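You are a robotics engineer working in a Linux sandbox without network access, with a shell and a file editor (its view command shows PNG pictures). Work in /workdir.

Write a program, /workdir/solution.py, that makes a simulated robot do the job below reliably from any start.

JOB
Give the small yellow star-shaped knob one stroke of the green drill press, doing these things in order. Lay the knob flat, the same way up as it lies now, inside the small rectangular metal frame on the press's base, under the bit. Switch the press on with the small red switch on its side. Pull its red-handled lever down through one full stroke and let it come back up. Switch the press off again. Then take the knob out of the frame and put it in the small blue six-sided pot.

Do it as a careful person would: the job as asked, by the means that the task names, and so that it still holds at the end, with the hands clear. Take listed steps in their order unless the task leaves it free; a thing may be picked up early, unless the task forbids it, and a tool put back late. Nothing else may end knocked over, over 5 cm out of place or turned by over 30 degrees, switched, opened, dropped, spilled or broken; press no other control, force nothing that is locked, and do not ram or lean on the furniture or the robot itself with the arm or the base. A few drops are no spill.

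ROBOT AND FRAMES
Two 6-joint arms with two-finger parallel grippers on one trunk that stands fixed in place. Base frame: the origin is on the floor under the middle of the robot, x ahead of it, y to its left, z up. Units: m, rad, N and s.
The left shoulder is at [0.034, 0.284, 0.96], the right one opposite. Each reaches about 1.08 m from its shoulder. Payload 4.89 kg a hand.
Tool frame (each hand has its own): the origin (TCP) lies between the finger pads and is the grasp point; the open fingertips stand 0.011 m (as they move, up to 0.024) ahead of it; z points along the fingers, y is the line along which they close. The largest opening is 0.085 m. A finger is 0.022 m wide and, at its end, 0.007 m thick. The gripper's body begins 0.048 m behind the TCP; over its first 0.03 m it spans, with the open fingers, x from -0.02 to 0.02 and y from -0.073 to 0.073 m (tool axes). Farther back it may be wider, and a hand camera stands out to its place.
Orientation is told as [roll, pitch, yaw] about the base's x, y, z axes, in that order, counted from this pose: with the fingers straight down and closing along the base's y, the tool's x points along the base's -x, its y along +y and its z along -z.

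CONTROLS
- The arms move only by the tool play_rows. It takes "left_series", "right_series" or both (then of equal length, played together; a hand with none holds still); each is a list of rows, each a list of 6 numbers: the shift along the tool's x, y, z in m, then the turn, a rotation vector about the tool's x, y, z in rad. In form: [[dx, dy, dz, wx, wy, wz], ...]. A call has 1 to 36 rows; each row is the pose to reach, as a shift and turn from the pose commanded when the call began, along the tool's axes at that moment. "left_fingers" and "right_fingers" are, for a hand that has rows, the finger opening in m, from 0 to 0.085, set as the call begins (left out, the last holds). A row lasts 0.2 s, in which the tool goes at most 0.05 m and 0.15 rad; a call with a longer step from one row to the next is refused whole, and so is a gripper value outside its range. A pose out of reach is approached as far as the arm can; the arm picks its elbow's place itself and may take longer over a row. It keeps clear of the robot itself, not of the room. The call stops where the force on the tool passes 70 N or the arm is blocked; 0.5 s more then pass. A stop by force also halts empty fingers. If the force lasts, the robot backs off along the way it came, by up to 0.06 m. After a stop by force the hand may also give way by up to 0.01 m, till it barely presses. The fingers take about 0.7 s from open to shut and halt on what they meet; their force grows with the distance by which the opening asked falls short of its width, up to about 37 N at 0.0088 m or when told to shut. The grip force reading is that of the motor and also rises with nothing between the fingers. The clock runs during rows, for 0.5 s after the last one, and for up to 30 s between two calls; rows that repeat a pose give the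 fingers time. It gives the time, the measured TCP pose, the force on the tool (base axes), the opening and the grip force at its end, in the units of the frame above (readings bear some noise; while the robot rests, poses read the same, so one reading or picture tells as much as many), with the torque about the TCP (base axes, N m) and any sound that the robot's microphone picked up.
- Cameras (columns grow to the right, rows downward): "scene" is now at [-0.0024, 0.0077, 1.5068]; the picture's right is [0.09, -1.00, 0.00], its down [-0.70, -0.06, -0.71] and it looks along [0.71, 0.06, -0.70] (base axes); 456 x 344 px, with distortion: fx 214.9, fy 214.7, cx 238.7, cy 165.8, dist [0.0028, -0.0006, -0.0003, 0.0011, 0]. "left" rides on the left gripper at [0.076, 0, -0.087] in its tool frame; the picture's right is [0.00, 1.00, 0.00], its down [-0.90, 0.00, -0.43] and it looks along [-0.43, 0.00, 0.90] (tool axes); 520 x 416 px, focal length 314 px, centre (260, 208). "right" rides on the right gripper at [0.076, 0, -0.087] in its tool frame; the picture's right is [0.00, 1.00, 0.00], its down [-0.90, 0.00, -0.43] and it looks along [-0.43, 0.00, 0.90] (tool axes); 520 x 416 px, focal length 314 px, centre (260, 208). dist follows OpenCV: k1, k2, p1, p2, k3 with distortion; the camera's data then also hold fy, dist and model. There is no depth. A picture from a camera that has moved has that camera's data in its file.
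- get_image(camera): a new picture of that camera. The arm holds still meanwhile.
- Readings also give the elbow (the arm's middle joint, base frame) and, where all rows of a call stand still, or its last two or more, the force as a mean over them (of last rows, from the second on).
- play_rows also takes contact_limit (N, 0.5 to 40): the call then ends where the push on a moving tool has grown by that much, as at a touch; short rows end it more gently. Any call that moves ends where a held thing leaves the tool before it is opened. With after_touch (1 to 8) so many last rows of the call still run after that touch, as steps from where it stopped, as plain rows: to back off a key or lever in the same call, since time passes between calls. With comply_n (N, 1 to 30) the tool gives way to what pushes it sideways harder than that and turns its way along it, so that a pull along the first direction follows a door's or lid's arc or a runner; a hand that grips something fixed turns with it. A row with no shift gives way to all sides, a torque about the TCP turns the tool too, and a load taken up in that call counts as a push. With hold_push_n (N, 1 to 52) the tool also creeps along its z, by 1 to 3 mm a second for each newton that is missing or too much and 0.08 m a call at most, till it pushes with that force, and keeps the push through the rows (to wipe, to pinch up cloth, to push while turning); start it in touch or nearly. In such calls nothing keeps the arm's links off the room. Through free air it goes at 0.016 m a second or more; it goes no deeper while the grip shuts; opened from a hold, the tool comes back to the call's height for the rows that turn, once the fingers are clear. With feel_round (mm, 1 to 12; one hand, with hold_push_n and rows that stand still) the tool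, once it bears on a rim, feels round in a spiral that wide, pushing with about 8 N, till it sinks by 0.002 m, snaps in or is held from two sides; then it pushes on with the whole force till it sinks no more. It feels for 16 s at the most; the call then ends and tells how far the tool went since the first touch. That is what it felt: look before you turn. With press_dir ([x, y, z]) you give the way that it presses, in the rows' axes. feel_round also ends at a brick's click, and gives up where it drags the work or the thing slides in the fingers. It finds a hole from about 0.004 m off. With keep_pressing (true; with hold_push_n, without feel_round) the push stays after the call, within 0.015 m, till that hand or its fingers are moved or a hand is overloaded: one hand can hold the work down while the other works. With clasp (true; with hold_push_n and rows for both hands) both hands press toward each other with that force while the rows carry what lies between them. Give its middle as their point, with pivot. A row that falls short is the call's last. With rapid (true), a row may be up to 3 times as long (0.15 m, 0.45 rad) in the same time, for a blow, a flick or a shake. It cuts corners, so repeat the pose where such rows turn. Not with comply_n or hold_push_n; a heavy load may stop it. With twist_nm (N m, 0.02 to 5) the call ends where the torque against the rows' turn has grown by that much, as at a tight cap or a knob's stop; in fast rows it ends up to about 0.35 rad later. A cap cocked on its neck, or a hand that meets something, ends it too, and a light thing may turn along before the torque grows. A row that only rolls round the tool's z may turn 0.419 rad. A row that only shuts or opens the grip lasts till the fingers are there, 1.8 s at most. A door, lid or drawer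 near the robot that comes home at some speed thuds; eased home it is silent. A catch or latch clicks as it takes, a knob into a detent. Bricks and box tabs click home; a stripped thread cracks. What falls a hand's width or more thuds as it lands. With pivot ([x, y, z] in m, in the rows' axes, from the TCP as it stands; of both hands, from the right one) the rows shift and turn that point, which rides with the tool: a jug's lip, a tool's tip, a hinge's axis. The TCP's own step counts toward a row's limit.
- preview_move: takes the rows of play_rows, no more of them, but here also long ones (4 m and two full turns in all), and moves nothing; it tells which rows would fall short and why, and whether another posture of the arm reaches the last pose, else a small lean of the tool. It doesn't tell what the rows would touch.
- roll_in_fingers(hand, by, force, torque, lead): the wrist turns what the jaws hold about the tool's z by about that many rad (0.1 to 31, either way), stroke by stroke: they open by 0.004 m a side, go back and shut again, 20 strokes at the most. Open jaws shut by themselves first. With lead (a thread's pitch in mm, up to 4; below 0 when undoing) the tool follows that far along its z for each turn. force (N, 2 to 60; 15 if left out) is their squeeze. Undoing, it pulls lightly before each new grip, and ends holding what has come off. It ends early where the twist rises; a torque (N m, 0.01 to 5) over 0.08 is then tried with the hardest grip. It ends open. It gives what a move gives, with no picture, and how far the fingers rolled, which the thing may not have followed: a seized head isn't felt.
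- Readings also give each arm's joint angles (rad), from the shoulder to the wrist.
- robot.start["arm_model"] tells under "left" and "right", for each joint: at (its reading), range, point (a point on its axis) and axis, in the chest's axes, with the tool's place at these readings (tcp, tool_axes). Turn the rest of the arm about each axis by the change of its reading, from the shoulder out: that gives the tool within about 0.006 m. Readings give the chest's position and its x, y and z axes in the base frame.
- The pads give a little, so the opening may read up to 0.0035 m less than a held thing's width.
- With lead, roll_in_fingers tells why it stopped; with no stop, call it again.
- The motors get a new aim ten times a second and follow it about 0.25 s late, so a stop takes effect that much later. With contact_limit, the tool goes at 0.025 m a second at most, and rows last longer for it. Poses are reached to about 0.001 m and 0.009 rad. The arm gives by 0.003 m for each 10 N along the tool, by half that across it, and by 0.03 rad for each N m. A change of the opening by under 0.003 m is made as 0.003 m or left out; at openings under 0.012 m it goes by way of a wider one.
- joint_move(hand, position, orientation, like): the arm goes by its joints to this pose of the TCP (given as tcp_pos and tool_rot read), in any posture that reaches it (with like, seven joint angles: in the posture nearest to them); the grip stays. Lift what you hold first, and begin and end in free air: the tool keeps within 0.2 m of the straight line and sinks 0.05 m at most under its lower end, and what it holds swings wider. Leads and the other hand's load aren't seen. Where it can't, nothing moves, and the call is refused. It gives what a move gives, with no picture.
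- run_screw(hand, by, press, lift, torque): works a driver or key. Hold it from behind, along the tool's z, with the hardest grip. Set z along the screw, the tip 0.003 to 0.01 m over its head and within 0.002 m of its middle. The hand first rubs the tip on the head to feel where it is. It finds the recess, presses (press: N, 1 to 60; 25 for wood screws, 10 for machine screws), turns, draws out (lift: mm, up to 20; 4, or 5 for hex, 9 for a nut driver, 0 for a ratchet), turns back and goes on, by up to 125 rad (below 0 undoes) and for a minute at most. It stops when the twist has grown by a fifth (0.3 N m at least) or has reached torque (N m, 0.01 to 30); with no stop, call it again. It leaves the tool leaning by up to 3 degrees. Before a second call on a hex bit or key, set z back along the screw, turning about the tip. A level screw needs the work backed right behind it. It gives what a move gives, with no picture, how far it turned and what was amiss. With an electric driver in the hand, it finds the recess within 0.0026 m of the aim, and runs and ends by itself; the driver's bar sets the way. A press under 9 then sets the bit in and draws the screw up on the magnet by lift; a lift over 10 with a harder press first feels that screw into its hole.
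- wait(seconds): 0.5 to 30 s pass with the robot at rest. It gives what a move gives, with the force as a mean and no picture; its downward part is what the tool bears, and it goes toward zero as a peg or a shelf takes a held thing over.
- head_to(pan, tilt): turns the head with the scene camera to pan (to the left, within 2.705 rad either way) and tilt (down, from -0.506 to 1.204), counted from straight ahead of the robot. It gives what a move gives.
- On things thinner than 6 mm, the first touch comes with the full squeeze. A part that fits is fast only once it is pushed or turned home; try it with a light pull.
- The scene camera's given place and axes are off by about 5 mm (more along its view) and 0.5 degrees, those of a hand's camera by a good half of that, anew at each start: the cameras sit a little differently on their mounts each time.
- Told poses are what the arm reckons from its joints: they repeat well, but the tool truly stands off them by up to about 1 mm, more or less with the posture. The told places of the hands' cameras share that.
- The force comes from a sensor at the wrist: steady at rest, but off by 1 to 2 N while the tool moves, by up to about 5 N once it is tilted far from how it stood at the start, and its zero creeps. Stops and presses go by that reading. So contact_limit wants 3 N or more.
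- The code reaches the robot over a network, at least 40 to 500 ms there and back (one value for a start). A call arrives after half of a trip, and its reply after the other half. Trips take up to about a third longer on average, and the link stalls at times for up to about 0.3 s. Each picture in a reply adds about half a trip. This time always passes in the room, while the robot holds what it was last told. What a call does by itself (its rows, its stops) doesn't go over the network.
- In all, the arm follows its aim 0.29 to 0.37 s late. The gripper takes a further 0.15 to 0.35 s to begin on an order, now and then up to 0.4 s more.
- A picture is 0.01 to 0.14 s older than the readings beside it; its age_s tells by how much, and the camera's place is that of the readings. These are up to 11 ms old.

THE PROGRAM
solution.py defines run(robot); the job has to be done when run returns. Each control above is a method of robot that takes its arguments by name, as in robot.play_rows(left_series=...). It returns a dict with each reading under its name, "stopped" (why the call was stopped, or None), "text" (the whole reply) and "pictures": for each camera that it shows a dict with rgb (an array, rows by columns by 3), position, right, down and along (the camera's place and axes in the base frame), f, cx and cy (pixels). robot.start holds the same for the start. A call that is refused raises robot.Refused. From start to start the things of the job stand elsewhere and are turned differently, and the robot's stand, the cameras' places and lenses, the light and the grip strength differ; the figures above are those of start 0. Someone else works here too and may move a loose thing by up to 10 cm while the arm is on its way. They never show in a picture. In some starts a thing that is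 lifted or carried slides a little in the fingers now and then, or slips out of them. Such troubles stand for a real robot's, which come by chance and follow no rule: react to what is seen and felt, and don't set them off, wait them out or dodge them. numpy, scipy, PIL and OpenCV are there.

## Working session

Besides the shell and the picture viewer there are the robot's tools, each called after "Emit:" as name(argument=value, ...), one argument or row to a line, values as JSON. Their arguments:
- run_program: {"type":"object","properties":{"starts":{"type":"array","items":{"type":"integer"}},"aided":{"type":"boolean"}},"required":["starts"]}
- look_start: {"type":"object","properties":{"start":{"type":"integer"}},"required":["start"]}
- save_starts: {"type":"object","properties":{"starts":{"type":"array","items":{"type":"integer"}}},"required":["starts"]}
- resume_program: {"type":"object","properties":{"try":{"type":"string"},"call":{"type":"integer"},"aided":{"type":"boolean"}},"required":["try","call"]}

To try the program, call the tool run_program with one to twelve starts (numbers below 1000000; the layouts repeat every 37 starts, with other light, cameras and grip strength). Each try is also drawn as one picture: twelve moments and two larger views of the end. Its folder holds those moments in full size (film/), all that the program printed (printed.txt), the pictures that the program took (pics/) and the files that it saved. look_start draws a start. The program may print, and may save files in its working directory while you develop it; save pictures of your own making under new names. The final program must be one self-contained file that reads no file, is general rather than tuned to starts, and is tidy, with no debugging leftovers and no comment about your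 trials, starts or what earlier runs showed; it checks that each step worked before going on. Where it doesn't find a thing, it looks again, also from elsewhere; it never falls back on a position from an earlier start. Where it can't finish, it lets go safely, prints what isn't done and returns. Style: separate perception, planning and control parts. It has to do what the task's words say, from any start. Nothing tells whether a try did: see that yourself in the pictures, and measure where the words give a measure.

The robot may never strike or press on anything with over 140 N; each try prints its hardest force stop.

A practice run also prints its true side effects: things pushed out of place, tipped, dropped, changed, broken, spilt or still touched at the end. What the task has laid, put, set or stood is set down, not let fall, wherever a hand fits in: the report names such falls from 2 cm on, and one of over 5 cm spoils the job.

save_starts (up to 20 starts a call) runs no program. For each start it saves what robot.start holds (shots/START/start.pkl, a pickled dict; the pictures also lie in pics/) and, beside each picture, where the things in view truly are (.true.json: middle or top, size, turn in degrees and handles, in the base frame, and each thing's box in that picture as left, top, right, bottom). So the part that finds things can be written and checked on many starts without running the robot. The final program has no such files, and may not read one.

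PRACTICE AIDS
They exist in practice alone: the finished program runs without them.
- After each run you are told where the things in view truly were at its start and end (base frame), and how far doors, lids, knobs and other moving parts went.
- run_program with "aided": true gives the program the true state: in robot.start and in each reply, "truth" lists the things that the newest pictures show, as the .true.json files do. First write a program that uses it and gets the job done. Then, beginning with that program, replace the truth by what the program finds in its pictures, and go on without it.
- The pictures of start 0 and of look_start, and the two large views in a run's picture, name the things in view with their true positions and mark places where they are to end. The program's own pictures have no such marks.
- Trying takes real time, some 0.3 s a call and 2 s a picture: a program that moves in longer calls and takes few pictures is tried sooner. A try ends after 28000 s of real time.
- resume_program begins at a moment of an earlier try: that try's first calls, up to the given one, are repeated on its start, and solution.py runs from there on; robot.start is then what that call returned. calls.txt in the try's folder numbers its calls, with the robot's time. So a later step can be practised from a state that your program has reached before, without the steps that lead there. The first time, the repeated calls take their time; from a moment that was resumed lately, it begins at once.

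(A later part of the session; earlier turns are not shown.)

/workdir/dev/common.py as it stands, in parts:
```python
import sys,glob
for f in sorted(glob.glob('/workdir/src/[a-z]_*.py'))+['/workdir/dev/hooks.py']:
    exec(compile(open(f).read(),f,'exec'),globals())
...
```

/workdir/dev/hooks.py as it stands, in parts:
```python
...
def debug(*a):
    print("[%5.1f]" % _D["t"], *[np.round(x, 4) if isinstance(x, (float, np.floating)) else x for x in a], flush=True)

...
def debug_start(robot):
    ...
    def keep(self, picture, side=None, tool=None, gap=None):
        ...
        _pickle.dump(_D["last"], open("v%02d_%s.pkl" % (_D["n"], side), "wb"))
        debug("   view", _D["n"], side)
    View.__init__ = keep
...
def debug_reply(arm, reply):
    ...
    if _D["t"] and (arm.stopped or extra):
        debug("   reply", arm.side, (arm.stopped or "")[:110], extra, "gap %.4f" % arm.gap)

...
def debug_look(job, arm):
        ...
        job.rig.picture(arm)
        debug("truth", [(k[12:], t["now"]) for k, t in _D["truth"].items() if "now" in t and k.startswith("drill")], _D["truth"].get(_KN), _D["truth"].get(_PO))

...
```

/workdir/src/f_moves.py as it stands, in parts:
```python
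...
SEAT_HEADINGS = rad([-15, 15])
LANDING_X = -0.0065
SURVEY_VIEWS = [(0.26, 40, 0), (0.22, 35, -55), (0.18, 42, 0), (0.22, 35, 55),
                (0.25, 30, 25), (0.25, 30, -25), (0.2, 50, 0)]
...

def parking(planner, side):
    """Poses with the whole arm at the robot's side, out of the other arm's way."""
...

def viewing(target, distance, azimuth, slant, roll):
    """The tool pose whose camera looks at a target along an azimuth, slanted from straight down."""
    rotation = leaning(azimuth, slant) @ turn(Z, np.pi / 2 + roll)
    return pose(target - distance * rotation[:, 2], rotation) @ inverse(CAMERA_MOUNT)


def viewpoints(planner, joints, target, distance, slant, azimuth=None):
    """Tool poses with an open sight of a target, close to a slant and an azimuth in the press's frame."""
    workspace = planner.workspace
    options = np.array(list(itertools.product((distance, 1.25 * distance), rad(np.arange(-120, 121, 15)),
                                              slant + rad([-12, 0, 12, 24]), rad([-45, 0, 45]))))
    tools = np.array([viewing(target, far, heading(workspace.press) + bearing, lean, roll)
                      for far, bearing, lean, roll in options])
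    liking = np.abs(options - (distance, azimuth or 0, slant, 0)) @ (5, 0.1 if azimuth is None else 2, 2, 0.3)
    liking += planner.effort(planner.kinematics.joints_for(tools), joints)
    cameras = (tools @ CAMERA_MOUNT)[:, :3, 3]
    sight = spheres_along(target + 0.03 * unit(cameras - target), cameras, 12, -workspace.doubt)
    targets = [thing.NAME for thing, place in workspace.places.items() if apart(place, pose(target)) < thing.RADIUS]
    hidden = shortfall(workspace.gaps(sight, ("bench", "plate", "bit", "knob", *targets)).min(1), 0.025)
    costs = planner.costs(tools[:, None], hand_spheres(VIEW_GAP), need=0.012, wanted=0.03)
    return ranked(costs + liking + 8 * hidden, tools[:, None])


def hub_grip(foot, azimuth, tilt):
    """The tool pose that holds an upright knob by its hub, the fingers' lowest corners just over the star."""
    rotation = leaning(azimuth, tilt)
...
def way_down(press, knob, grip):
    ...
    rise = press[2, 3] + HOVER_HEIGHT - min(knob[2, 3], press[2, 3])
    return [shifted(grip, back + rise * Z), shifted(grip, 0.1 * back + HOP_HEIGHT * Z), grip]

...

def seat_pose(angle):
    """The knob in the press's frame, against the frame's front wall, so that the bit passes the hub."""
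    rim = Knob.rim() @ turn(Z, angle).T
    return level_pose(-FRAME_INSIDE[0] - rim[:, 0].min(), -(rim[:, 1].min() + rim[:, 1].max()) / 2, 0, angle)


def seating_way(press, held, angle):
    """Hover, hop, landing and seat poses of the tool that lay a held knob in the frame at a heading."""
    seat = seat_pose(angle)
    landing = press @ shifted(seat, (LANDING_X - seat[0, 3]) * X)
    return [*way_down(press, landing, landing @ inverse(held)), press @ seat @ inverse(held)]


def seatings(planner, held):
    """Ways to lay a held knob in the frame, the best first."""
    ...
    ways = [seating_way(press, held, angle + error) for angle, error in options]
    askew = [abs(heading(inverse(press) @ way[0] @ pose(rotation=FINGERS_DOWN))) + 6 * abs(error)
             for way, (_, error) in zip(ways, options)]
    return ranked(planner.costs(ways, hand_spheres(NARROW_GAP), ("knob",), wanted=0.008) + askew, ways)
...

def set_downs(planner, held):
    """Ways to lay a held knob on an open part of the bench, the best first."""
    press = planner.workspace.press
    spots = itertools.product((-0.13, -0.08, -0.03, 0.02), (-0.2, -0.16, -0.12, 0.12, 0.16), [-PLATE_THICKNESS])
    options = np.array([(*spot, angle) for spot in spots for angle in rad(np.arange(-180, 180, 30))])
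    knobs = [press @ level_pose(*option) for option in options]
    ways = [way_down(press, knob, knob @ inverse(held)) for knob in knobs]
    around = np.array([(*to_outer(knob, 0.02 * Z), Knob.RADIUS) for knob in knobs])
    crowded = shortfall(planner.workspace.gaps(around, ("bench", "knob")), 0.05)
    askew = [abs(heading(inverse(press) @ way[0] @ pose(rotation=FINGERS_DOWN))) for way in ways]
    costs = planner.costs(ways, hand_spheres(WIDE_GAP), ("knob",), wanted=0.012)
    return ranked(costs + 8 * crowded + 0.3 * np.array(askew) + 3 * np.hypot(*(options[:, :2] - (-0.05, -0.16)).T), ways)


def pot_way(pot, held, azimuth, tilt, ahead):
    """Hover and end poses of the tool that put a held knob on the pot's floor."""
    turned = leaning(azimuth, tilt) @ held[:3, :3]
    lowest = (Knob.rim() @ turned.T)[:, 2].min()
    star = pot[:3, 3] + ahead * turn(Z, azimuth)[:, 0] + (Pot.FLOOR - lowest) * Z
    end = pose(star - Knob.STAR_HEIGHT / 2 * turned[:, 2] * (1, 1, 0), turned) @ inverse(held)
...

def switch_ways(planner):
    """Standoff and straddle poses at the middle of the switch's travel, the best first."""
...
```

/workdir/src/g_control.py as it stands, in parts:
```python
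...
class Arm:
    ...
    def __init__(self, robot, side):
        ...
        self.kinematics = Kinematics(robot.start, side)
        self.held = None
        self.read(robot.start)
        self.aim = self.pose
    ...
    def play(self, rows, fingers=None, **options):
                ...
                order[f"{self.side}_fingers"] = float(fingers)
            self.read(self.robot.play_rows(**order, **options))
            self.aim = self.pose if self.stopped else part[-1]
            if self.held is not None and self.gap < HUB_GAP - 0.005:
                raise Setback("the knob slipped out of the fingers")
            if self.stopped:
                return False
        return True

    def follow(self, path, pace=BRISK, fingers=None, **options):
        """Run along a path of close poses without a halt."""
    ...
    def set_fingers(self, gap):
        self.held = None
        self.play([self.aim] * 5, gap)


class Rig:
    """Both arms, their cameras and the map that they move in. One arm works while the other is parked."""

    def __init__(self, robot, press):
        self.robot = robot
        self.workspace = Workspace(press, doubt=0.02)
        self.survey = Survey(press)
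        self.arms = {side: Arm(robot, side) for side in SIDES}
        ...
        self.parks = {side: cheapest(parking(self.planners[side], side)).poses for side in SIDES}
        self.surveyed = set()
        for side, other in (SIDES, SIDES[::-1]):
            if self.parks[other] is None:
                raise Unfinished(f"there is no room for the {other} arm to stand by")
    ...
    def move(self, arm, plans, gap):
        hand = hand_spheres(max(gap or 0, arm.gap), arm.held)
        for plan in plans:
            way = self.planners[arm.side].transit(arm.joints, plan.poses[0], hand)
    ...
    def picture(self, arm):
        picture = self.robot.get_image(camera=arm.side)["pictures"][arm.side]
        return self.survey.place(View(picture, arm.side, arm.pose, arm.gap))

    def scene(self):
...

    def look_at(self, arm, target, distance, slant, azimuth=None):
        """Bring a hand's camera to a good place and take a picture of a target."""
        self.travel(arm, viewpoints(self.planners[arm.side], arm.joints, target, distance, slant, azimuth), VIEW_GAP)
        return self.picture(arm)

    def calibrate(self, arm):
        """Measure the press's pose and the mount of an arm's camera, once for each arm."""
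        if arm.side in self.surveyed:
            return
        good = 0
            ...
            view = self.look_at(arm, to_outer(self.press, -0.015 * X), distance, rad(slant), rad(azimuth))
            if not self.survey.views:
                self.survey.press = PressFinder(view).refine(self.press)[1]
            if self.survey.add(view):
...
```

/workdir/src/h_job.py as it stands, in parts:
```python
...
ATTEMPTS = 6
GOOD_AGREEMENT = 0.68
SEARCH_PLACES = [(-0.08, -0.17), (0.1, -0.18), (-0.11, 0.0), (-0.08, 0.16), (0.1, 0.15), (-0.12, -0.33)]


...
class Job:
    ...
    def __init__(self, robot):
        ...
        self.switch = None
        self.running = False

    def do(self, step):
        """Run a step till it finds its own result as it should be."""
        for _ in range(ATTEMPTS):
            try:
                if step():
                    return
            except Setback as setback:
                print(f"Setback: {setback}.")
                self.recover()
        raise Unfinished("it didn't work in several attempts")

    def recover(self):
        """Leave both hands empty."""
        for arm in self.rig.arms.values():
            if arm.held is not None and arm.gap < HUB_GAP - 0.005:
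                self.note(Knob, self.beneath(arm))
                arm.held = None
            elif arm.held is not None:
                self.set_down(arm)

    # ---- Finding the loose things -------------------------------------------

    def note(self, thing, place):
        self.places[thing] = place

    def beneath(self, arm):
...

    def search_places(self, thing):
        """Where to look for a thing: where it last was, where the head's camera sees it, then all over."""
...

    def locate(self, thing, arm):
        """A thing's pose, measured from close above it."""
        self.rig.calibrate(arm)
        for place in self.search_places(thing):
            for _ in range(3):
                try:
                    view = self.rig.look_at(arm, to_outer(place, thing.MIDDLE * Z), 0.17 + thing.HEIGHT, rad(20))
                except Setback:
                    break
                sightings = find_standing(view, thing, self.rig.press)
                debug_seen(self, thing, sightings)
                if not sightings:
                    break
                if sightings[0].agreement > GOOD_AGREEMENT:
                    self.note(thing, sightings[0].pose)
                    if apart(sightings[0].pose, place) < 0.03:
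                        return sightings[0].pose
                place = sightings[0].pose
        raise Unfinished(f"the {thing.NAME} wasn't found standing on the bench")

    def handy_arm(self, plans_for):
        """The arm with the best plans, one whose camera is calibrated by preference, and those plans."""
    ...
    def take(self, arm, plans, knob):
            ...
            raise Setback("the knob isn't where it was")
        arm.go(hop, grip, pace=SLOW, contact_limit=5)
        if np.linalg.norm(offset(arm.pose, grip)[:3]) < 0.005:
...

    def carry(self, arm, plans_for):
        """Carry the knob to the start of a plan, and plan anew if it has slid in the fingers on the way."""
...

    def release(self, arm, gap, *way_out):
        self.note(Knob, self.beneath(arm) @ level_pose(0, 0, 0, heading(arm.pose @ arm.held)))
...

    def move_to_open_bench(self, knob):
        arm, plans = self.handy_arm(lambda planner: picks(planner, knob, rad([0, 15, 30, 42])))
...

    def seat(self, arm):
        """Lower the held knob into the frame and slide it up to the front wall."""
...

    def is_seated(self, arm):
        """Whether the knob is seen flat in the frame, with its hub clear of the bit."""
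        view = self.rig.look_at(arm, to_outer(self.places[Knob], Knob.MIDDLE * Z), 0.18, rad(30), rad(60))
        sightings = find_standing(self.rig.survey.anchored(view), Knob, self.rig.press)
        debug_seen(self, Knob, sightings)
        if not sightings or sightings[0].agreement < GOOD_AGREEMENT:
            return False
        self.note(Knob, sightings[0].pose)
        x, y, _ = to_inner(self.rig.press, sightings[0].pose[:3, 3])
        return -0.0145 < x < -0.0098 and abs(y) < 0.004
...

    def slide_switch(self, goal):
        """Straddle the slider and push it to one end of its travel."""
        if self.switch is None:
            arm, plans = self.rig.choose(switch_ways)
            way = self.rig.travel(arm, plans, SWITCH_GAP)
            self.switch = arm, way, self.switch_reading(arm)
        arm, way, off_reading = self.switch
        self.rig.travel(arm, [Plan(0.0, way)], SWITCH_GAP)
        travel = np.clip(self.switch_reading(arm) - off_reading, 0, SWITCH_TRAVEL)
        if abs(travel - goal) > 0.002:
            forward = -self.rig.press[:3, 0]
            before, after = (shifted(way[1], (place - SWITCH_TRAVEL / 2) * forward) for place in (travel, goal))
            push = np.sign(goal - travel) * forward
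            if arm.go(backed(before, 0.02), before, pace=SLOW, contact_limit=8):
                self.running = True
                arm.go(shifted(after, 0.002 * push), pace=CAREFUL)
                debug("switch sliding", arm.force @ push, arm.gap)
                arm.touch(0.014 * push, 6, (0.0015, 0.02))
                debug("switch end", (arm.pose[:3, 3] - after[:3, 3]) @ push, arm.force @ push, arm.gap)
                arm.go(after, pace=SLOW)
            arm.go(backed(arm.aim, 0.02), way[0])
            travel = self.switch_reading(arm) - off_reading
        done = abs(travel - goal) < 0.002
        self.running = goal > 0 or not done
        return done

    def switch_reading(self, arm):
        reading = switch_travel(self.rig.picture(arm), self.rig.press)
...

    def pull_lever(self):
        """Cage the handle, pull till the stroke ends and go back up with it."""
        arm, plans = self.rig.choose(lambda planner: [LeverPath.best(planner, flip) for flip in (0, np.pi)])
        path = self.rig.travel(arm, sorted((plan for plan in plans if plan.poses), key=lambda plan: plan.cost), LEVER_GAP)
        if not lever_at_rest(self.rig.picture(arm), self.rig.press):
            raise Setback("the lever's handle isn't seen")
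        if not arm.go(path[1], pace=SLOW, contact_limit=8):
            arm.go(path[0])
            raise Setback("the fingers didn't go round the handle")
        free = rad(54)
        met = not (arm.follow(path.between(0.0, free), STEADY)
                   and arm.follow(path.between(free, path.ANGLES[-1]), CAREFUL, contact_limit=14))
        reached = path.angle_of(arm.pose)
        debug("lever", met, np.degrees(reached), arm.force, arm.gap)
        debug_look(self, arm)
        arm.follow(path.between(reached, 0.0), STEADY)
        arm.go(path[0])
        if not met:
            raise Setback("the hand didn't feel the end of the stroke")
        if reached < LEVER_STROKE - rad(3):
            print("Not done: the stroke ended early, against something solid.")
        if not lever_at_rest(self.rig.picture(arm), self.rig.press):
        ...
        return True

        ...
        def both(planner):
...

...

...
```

View /workdir/dev/m.png

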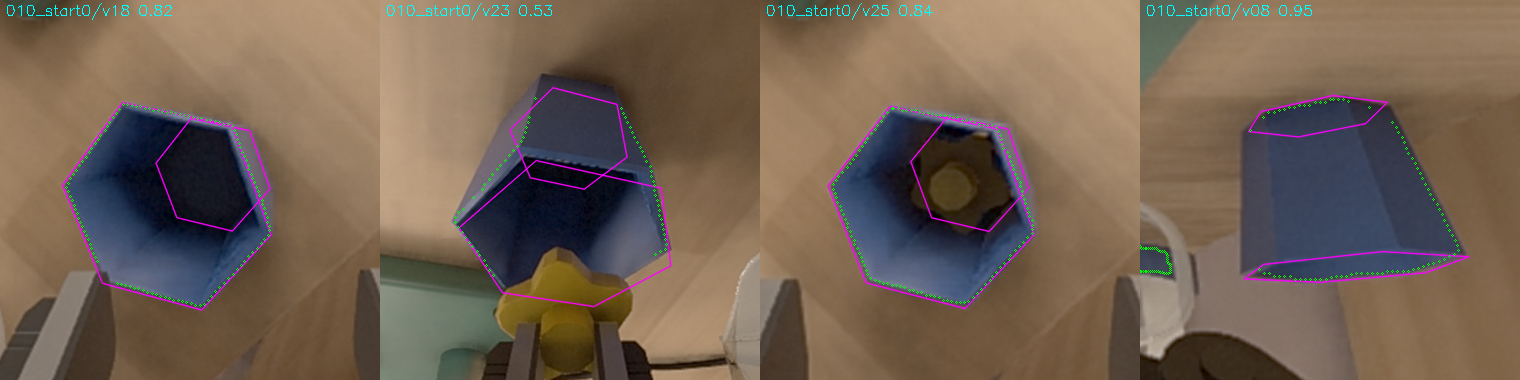

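```bash
cd /workdir/dev && python - <<'EOF'
from ed import *
# planning
cut('f_moves.py','def viewing(','def hub_grip','''def viewing(target, distance, azimuth, slant, roll):
    """The pose of a camera that looks at a target along an azimuth, slanted from straight down."""
    rotation = leaning(azimuth, slant) @ turn(Z, np.pi / 2 + roll)
    return pose(target - distance * rotation[:, 2], rotation)


def viewpoints(planner, joints, held, target, distance, slant, azimuth=None):
    """Tool poses with an open sight of a target, close to a slant and an azimuth in the press's frame."""
    workspace = planner.workspace
    options = np.array(list(itertools.product((distance, 1.25 * distance), rad(np.arange(-120, 121, 15)),
                                              slant + rad([-12, 0, 12, 24]), rad([-45, 0, 45]))))
    cameras = np.array([viewing(target, far, heading(workspace.press) + bearing, lean, roll)
                        for far, bearing, lean, roll in options])
    past_the_knob = pose(rotation=turn(X, 0.0 if held is None else rad(-19)))
    tools = cameras @ past_the_knob @ inverse(CAMERA_MOUNT)
    liking = np.abs(options - (distance, azimuth or 0, slant, 0)) @ (5, 0.1 if azimuth is None else 2, 2, 0.3)
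    liking += planner.effort(planner.kinematics.joints_for(tools), joints)
    sight = spheres_along(target - 0.03 * cameras[:, :3, 2], cameras[:, :3, 3], 12, -workspace.doubt)
    targets = [thing.NAME for thing, place in workspace.places.items() if apart(place, pose(target)) < thing.RADIUS]
    hidden = shortfall(workspace.gaps(sight, ("bench", "plate", "bit", "knob", *targets)).min(1), 0.025)
    hand = hand_spheres(VIEW_GAP if held is None else HUB_GAP, held)
    return ranked(planner.costs(tools[:, None], hand, need=0.012, wanted=0.03) + liking + 8 * hidden, tools[:, None])


''')
sub('f_moves.py','shifted(grip, 0.1 * back + HOP_HEIGHT * Z)','shifted(grip, HOP_HEIGHT * Z - 0.03 * back)')
cut('f_moves.py','def seat_pose','def seatings','''def seat_pose(angle):
    """The knob in the press's frame, against the frame's front wall, so that the bit passes the hub."""
    return level_pose(SEAT_X, 0, 0, angle)


def seating_way(press, held, angle):
    """Hover, hop, seat and landing poses of the tool that lay a held knob in the frame at a heading."""
    seat = press @ seat_pose(angle)
    way = way_down(press, seat, seat @ inverse(held))
    return [*way, shifted(way[-1], (LANDING_X - SEAT_X) * press[:3, 0])]


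''')
sub('f_moves.py','LANDING_X = -0.0065','SEAT_X, LANDING_X = -0.0116, -0.0065')
cut('f_moves.py','def set_downs','def pot_way','''def set_downs(planner, held):
    """Ways to lay a held knob on an open part of the bench, as level as the hand allows, the best first."""
    press = planner.workspace.press
    hang = np.arctan2(-held[0, 2], -held[2, 2])
    slope = turn(held[1, :3], hang - np.clip(hang, rad(-45), rad(50)))
    resting = pose(-(Knob.rim() @ slope.T)[:, 2].min() * Z, slope)
    spots = itertools.product((-0.13, -0.08, -0.03, 0.02), (-0.2, -0.16, -0.12, 0.12, 0.16), [-PLATE_THICKNESS])
    options = np.array([(*spot, angle) for spot in spots for angle in rad(np.arange(-180, 180, 30))])
    knobs = [press @ level_pose(*option) for option in options]
    ways = [way_down(press, knob, knob @ resting @ inverse(held)) for knob in knobs]
    around = np.array([(*to_outer(knob, 0.02 * Z), Knob.RADIUS) for knob in knobs])
    crowded = shortfall(planner.workspace.gaps(around, ("bench", "knob")), 0.05)
    askew = np.array([askew_to(press, way[0]) for way in ways])
    far = np.hypot(*(options[:, :2] - OPEN_BENCH).T)
    costs = planner.costs(ways, hand_spheres(WIDE_GAP), ("knob",), wanted=0.012)
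    return ranked(costs + 8 * crowded + 0.3 * askew + 3 * far, ways)


''')
sub('f_moves.py','''    askew = [abs(heading(inverse(press) @ way[0] @ pose(rotation=FINGERS_DOWN))) + 6 * abs(error)
             for way, (_, error) in zip(ways, options)]''','''    askew = [askew_to(press, way[0]) + 6 * abs(error) for way, (_, error) in zip(ways, options)]''')
sub('f_moves.py','def parking(','''def askew_to(press, tool):
    """How far the hand is turned from facing the press's front."""
    return abs(heading(inverse(press) @ tool @ pose(rotation=FINGERS_DOWN)))


def parking(''')
sub('f_moves.py','SURVEY_VIEWS = [','OPEN_BENCH = (-0.05, -0.16)\nSURVEY_VIEWS = [')
# control
sub('g_control.py','''        self.held = None
        self.read(robot.start)''','''        self.held = self.lost_at = None
        self.read(robot.start)''')
cut('g_control.py','            self.read(self.robot.play_rows','            if self.stopped:','''            try:
                self.read(self.robot.play_rows(**order, **options))
            except self.robot.Refused as refusal:
                raise Setback(f"a move was refused ({refusal})") from refusal
            self.aim = self.pose if self.stopped else part[-1]
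            if self.held is not None and self.gap < HUB_GAP - 0.005:
                self.held, self.lost_at = None, self.pose @ self.held
                raise Setback("the knob slipped out of the fingers")
''')
sub('g_control.py','''        self.play([self.aim] * 5, gap)
''','''        self.play([self.aim] * 5, gap)

    @contextlib.contextmanager
    def leaving_by(self, *way_out):
        """For work in a tight place: whatever happens there, the hand comes out by these poses."""
        try:
            yield
        finally:
            self.go(*way_out)
''')
sub('g_control.py','''        self.travel(arm, viewpoints(self.planners[arm.side], arm.joints, target, distance, slant, azimuth), VIEW_GAP)
''','''        plans = viewpoints(self.planners[arm.side], arm.joints, arm.held, target, distance, slant, azimuth)
        self.travel(arm, plans, VIEW_GAP)
''')
sub('g_control.py','''        hand = hand_spheres(max(gap or 0, arm.gap), arm.held)
''','''        gap = gap if arm.held is None else None
        hand = hand_spheres(max(gap or 0, arm.gap), arm.held)
''')
sub('g_control.py','''        return self.survey.place(View(picture, arm.side, arm.pose, arm.gap))
''','''        self.latest = self.survey.place(View(picture, arm.side, arm.pose, arm.gap))
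        return self.latest
''')
sub('g_control.py','''        self.surveyed = set()
''','''        self.surveyed = set()
        self.latest = None
''')
# job
cut('h_job.py','    def do(self, step)','    def search_places','''    def do(self, step):
        """Run a step, with empty hands, till it finds its own result as it should be."""
        for _ in range(ATTEMPTS):
            try:
                self.empty_hands()
                if step():
                    return
            except Setback as setback:
                print(f"Setback: {setback}.")
        raise Unfinished("it didn't work in several attempts")

    def empty_hands(self):
        for arm in self.rig.arms.values():
            if arm.held is not None:
                self.set_down(arm)
            if arm.lost_at is not None:
                self.places[Knob], arm.lost_at = self.beneath(arm.lost_at), None

    # ---- Finding the loose things -------------------------------------------

    def beneath(self, knob):
        """Where the knob would lie if it fell straight from a pose."""
        return level_pose(*knob[:2, 3], support_under(self.rig.press, knob[:3, 3]), heading(knob))

''')
cut('h_job.py','    def locate(','    def handy_arm','''    def locate(self, thing, arm):
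        """A thing's pose, measured from close above it."""
        self.rig.calibrate(arm)
        for place in self.search_places(thing):
            for _ in range(3):
                view = self.rig.look_at(arm, to_outer(place, thing.MIDDLE * Z), *CLOSE_LOOK[thing])
                sightings = find_standing(view, thing, self.rig.press) if view else []
                debug_seen(self, thing, sightings)
                if not sightings:
                    break
                if sightings[0].agreement > GOOD_AGREEMENT:
                    self.places[thing] = sightings[0].pose
                    if apart(sightings[0].pose, place) < 0.03:
                        return sightings[0].pose
                place = sightings[0].pose
        raise Unfinished(f"the {thing.NAME} wasn't found standing on the bench")

''')
sub('h_job.py','SEARCH_PLACES =','CLOSE_LOOK = {Knob: (0.195, rad(20)), Pot: (0.22, rad(10))}\nSEARCH_PLACES =')
cut('h_job.py','        arm.go(hop, grip, pace=SLOW, contact_limit=5)','    def carry','''        with arm.leaving_by(hop, hover):
            arm.go(hop, grip, pace=SLOW, contact_limit=5)
            if np.linalg.norm(offset(arm.pose, grip)[:3]) < 0.005:
                arm.set_fingers(0.0)
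            if abs(arm.gap - HUB_GAP) > 0.003:
                arm.set_fingers(pick_gap(self.rig.press, knob))
                raise Setback("the fingers didn't get hold of the knob's hub")
            arm.held = inverse(arm.pose) @ shifted(knob, (arm.pose[:3, 3] - grip[:3, 3]) * Z)
            del self.places[Knob]

''')
cut('h_job.py','    def release(','    def move_to_open_bench','''    def release(self, arm, gap):
        self.places[Knob] = self.beneath(arm.pose @ arm.held)
        arm.set_fingers(gap)

    def set_down(self, arm):
        """Lay the held knob on an open part of the bench."""
        hover, hop, _ = self.carry(arm, set_downs)
        with arm.leaving_by(hop, hover):
            arm.go(hop, pace=SLOW, contact_limit=6)
            arm.touch(-(HOP_HEIGHT + 0.005) * Z)
            self.release(arm, WIDE_GAP)

''')
cut('h_job.py','    def seat(','    def is_seated','''    def land(self, arm, landing):
        """Lower the held knob onto the plate between the frame's walls."""
        for aside in (0, 0.0015, -0.0015, 0.003, -0.003):
            above = shifted(landing, aside * self.rig.press[:3, 1] + (FRAME_WALL + 0.002) * Z)
            arm.go(above, pace=SLOW, contact_limit=6)
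            arm.touch(-(FRAME_WALL + 0.006) * Z)
            debug("landed", aside, arm.pose[:3, 3] - landing[:3, 3])
            if arm.pose[2, 3] - landing[2, 3] < FRAME_WALL / 2:
                return
            arm.shift(0.003 * Z)
        raise Setback("the knob didn't go into the frame")

    def seat(self, arm):
        """Lay the held knob in the frame and slide it up to the front wall."""
        hover, hop, seat, landing = self.carry(arm, seatings)
        ahead = self.rig.press[:3, 0]
        with arm.leaving_by(hop, hover):
            arm.go(hop, pace=SLOW, contact_limit=6)
            self.land(arm, landing)
            arm.shift(0.0007 * Z)
            debug_walls(self, arm)
            arm.touch(((seat[:3, 3] - arm.aim[:3, 3]) @ ahead - 0.005) * ahead)
            debug("at wall", to_inner(self.rig.press, arm.pose[:3, 3]) - to_inner(self.rig.press, seat[:3, 3]))
            arm.shift(-0.0005 * Z)
            self.release(arm, NARROW_GAP)

''')
cut('h_job.py','        view = self.rig.look_at(arm, to_outer(self.places[Knob]','        debug_seen(self, Knob, sightings)\n        if not sightings or','''        view = self.rig.look_at(arm, to_outer(self.places[Knob], Knob.MIDDLE * Z), 0.18, rad(30), rad(60))
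        sightings = find_standing(self.rig.survey.anchored(view), Knob, self.rig.press) if view else []
''')
sub('h_job.py','''        self.note(Knob, sightings[0].pose)
        x, y''','''        self.places[Knob] = sightings[0].pose
        x, y''')
cut('h_job.py','    def slide_switch(','    def switch_reading','''    def slide_switch(self, goal):
        """Straddle the slider and push it to one end of its travel."""
        arm, plans = self.rig.choose(switch_ways) if self.switch is None else self.switch[:2]
        way = self.rig.travel(arm, plans, SWITCH_GAP)
        reading = self.switch_reading(arm)
        self.switch = self.switch or (arm, [Plan(0.0, way)], reading)
        off_reading = self.switch[2]
        if abs(reading - off_reading - goal) > SWITCH_TOLERANCE:
            forward = -self.rig.press[:3, 0]
            travel = np.clip(reading - off_reading, 0, SWITCH_TRAVEL)
            before, after = (shifted(way[1], (place - SWITCH_TRAVEL / 2) * forward) for place in (travel, goal))
            push = np.sign(goal - travel) * forward
            if arm.go(backed(before, 0.02), before, pace=SLOW, contact_limit=8):
                self.running = True
                arm.go(shifted(after, 0.002 * push), pace=CAREFUL)
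                debug("switch sliding", arm.force @ push, arm.gap)
                arm.touch(0.014 * push, 6, (0.0015, 0.02))
                debug("switch end", (arm.pose[:3, 3] - after[:3, 3]) @ push, arm.force @ push, arm.gap)
                arm.go(after, pace=SLOW)
            arm.go(backed(arm.aim, 0.02), way[0])
            reading = self.switch_reading(arm)
        done = abs(reading - off_reading - goal) <= SWITCH_TOLERANCE
        self.running = goal > 0 or not done
        return done

''')
sub('h_job.py','GOOD_AGREEMENT = 0.68\n','GOOD_AGREEMENT = 0.68\nSWITCH_TOLERANCE = 0.003\n')
cut('h_job.py','    def pull_lever(','    def stand_clear','''    def pull_lever(self):
        """Cage the handle, pull till the stroke ends and go back up with it."""
        arm, plans = self.rig.choose(lever_ways)
        path = self.rig.travel(arm, plans, LEVER_GAP)
        if not handle_seen(self.rig.picture(arm), self.rig.press, 0.0):
            raise Setback("the lever's handle isn't seen")
        if not arm.go(path[1], pace=SLOW, contact_limit=8):
            arm.go(path[0])
            raise Setback("the fingers didn't go round the handle")
        if arm.follow(path.between(0.0, FREE_STROKE), STEADY):
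            arm.follow(path.between(FREE_STROKE, path.ANGLES[-1]), CAREFUL, contact_limit=14)
        reached = path.angle_of(arm.pose)
        debug("lever", np.degrees(reached), arm.force, arm.gap)
        if not handle_seen(self.rig.picture(arm), self.rig.press, min(reached, LEVER_STROKE)):
            arm.go(backed(arm.aim, 0.04))
            raise Setback("the handle got away from the fingers")
        debug_truth()
        arm.follow(path.between(reached, 0.0), STEADY)
        arm.go(path[0])
        if reached < LEVER_STROKE - rad(3):
            self.flaws.append("the stroke ended early, against something solid")
        if not handle_seen(self.rig.picture(arm), self.rig.press, 0.0):
            raise Unfinished("the lever didn't come back up")
        return True

    def put_knob_in_pot(self):
        knob, pot = (self.places.get(thing, self.rig.press) for thing in (Knob, Pot))
        arm, _ = self.handy_arm(lambda planner: picks_for_pot(planner, knob, pot))
        if self.is_potted(arm):
            return True
        knob = self.locate(Knob, arm)
        self.take(arm, picks_for_pot(self.rig.planners[arm.side], knob, self.places[Pot]), knob)
        hover, end = self.hover_over_pot(arm)
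        with arm.leaving_by(hover):
            arm.go(end, pace=CAREFUL, contact_limit=3.5)
            debug("in pot", arm.pose[:3, 3] - end[:3, 3])
            debug_look(self, arm)
            if arm.pose[2, 3] - end[2, 3] > 0.012:
                raise Setback("the knob didn't go down into the pot")
            arm.shift(0.002 * Z)
            self.release(arm, POT_GAP)
        return self.is_potted(arm)

    def hover_over_pot(self, arm):
        """Carry the knob over the pot, and follow the pot if it has been moved meanwhile."""
        for _ in range(3):
            way = self.carry(arm, lambda planner, held: pottings(planner, arm.joints, self.places[Pot], held))
            seen = find_near(self.rig.latest, Pot, self.rig.press, self.places[Pot])
            debug_seen(self, Pot, [seen])
            if seen.agreement > 0.35 and apart(seen.pose, self.places[Pot]) < 0.005:
                return way
            arm.shift(0.04 * Z)
            self.locate(Pot, arm)
        raise Setback("the pot isn't seen under the knob")

    def is_potted(self, arm):
        pot = self.locate(Pot, arm)
        return knob_in_pot(self.rig.latest, pot)

''')
sub('h_job.py','''        self.running = False
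''','''        self.running = False
        self.flaws = []
''')
cut('h_job.py','    def stand_clear',None,'''    def stand_clear(self):
        for arm in self.rig.arms.values():
            self.rig.park(arm)
        return True

    def give_up(self):
        """Leave things safe: the knob set down, the press off and the hands clear, as far as that can be done."""
        for step in (self.switch_off, self.stand_clear) if self.running else (self.stand_clear,):
            with contextlib.suppress(Setback, Unfinished):
                self.do(step)


def run(robot):
    debug_start(robot)
    try:
        job = Job(robot)
    except Unfinished as trouble:
        print(f"Nothing is done, because {trouble}.")
        return
    steps = [("lay the knob in the frame", job.lay_knob_in_frame), ("switch the press on", job.switch_on),
             ("pull the lever", job.pull_lever), ("switch the press off", job.switch_off),
             ("put the knob in the pot", job.put_knob_in_pot), ("move the hands clear", job.stand_clear)]
    for index, (name, step) in enumerate(steps):
        try:
            debug("STEP", name)
            job.do(step)
        except Unfinished as trouble:
            job.give_up()
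            print(f"Stopped, because {trouble}. Not done: " + "; ".join(name for name, _ in steps[index:]) + ".")
            return
    print("Not done in full: " + "; ".join(job.flaws) + "." if job.flaws else "The job is done.")
''')
sub('f_moves.py','def switch_ways','''def picks_for_pot(planner, knob, pot):
    """Ways to take the knob, the best first; their cost includes putting it in the pot."""
    taking = picks(planner, knob, rad([30, 34, 38, 42, 48]))
    if not taking:
        return []
    grip = taking[0].poses[-1]
    putting = cheapest(pottings(planner, planner.kinematics.joints_for(grip[None])[0], pot, inverse(grip) @ knob))
    return [Plan(plan.cost + putting.cost, plan.poses) for plan in taking]


def switch_ways''')
open('/workdir/src/f_moves.py','a').write('''

def lever_ways(planner):
    """Paths through the stroke, with the hand's camera on either side, the best first."""
    plans = [LeverPath.best(planner, flip) for flip in (0, np.pi)]
    return ranked(*zip(*plans))
''')
sub('f_moves.py','OPEN_BENCH =','FREE_STROKE = rad(54)\nOPEN_BENCH =')
cut('g_control.py','    def look_at','    def calibrate','''    def look_at(self, arm, target, distance, slant, azimuth=None):
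        """Bring a hand's camera to a good place and take a picture of a target; None if there is no such place."""
        plans = viewpoints(self.planners[arm.side], arm.joints, arm.held, target, distance, slant, azimuth)
        if not plans:
            return None
        self.travel(arm, plans, VIEW_GAP)
        return self.picture(arm)

''')
sub('g_control.py','''            if not self.survey.views:
''','''            if view is None:
                continue
            if not self.survey.views:
''')
open('hooks.py','a').write('''

def debug_truth():
    if _D["truth"]:
        debug("truth", [(k[12:], t["now"]) for k, t in _D["truth"].items() if "now" in t and k.startswith("drill")])


def debug_walls(job, arm):
    if not _D["truth"]:
        return
    P = job.rig.press
    home = arm.aim
    for sign in (1, -1):
        met = arm.touch(sign * 0.006 * P[:3, 1], 3, (0.0005, 0.02))
        job.rig.picture(arm)
        k = arm.pose @ arm.held
        debug("WALL", sign, met, np.round(1000 * to_inner(P, k[:3, 3]), 2), "heading", round(np.degrees(wrap(heading(k) - heading(P), Knob.PERIOD)), 1), "force", arm.force @ P[:3, 1])
        arm.go(home, pace=SLOW)
''')
s=open('hooks.py').read()
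s=s.replace('''debug("truth", [(k[12:], t["now"]) for k, t in _D["truth"].items() if "now" in t and k.startswith("drill")], _D["truth"].get(_KN), _D["truth"].get(_PO))''','''debug("truth", *[(_D["truth"][k]["centre"], _D["truth"][k]["tilt"]) for k in (_KN, _PO) if k in _D["truth"]])''')
s=s.replace('(arm.stopped or "")[:110]','(arm.stopped or "").replace("the force on the tool changed by as much as was asked; the commanded pose now", "touch#").split("#")[0][:130]')
s=s.replace('''        debug("   view", _D["n"], side)''','''        _D["v"] = _D["n"]''').replace('''print("[%5.1f]" % _D["t"],''','''print("[%5.1f v%d]" % (_D["t"], _D["n"]),''')
open('hooks.py','w').write(s)
EOF
python - <<'EOF'
import sys; sys.path.insert(0,'/workdir/dev')
from common import *
# check the sign of the slope in set_downs
for tilt in (0,46,70,-60):
    held=inverse(pose((0,0,0),leaning(0.3,rad(tilt))))@level_pose(0,0,0,1.0)
    hang=np.arctan2(-held[0,2],-held[2,2]); slope=turn(held[1,:3],hang-np.clip(hang,rad(-45),rad(50)))
    T=pose(rotation=slope)@inverse(held); print(tilt,np.degrees(hang),np.degrees(np.arccos(-T[2,2])))
EOF
cd /workdir && python dev/build.py && cd dev && python t_plan.py 0 16 35
```

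```text
0 -0.0 8.537736462515939e-07
46 46.0 46.0
70 70.0 50.00000000000003
-60 -59.99999999999999 45.00000000000001
1926 lines
0 [array([0.05, 0.8 , 1.05]), array([ 0.05, -0.8 ,  0.95])]
    left pick  2.13   12/55 seat 0.70  -40/55 | sw  0.31  -90/30 | lev  4.86 0 -15,75 15,75 30,60 45,45 45,45 60,30  t 0.2 0.0 0.2
   right pick  0.05   10/42 seat 0.00    0/42 | sw  2.45  -90/60 | lev  1.21 0 0,15 0,0 0,0 0,0 0,0 15,0  t 0.2 0.0 0.3
16 [array([0.05, 0.8 , 0.95]), array([ 0.05, -0.8 ,  0.95])]
    left pick   inf                           | sw  0.13  -90/50 | lev  4.86 0 0,60 15,45 15,30 15,30 30,15 45,15  t 0.2 0.0 0.3
   right pick  4.07  -13/42 seat 1.04   20/42 | sw  0.26  -90/40 | lev  5.38 0 0,45 30,30 45,15 45,-15 30,-30 30,-45  t 0.2 0.0 0.3
35 [array([0.05, 0.8 , 0.95]), array([ 0.05, -0.8 ,  0.95])]
    left pick  0.12  -14/50 seat 0.00    0/50 | sw  0.13  -90/50 | lev  4.23 0 15,60 30,45 30,30 30,15 30,15 30,0  t 0.2 0.0 0.2
   right pick  0.07  -14/50 seat 0.00    0/50 | sw  3.95  -78/30 | lev  2.02 0 0,45 0,45 0,45 15,45 30,30 30,15  t 0.2 0.0 0.3
```

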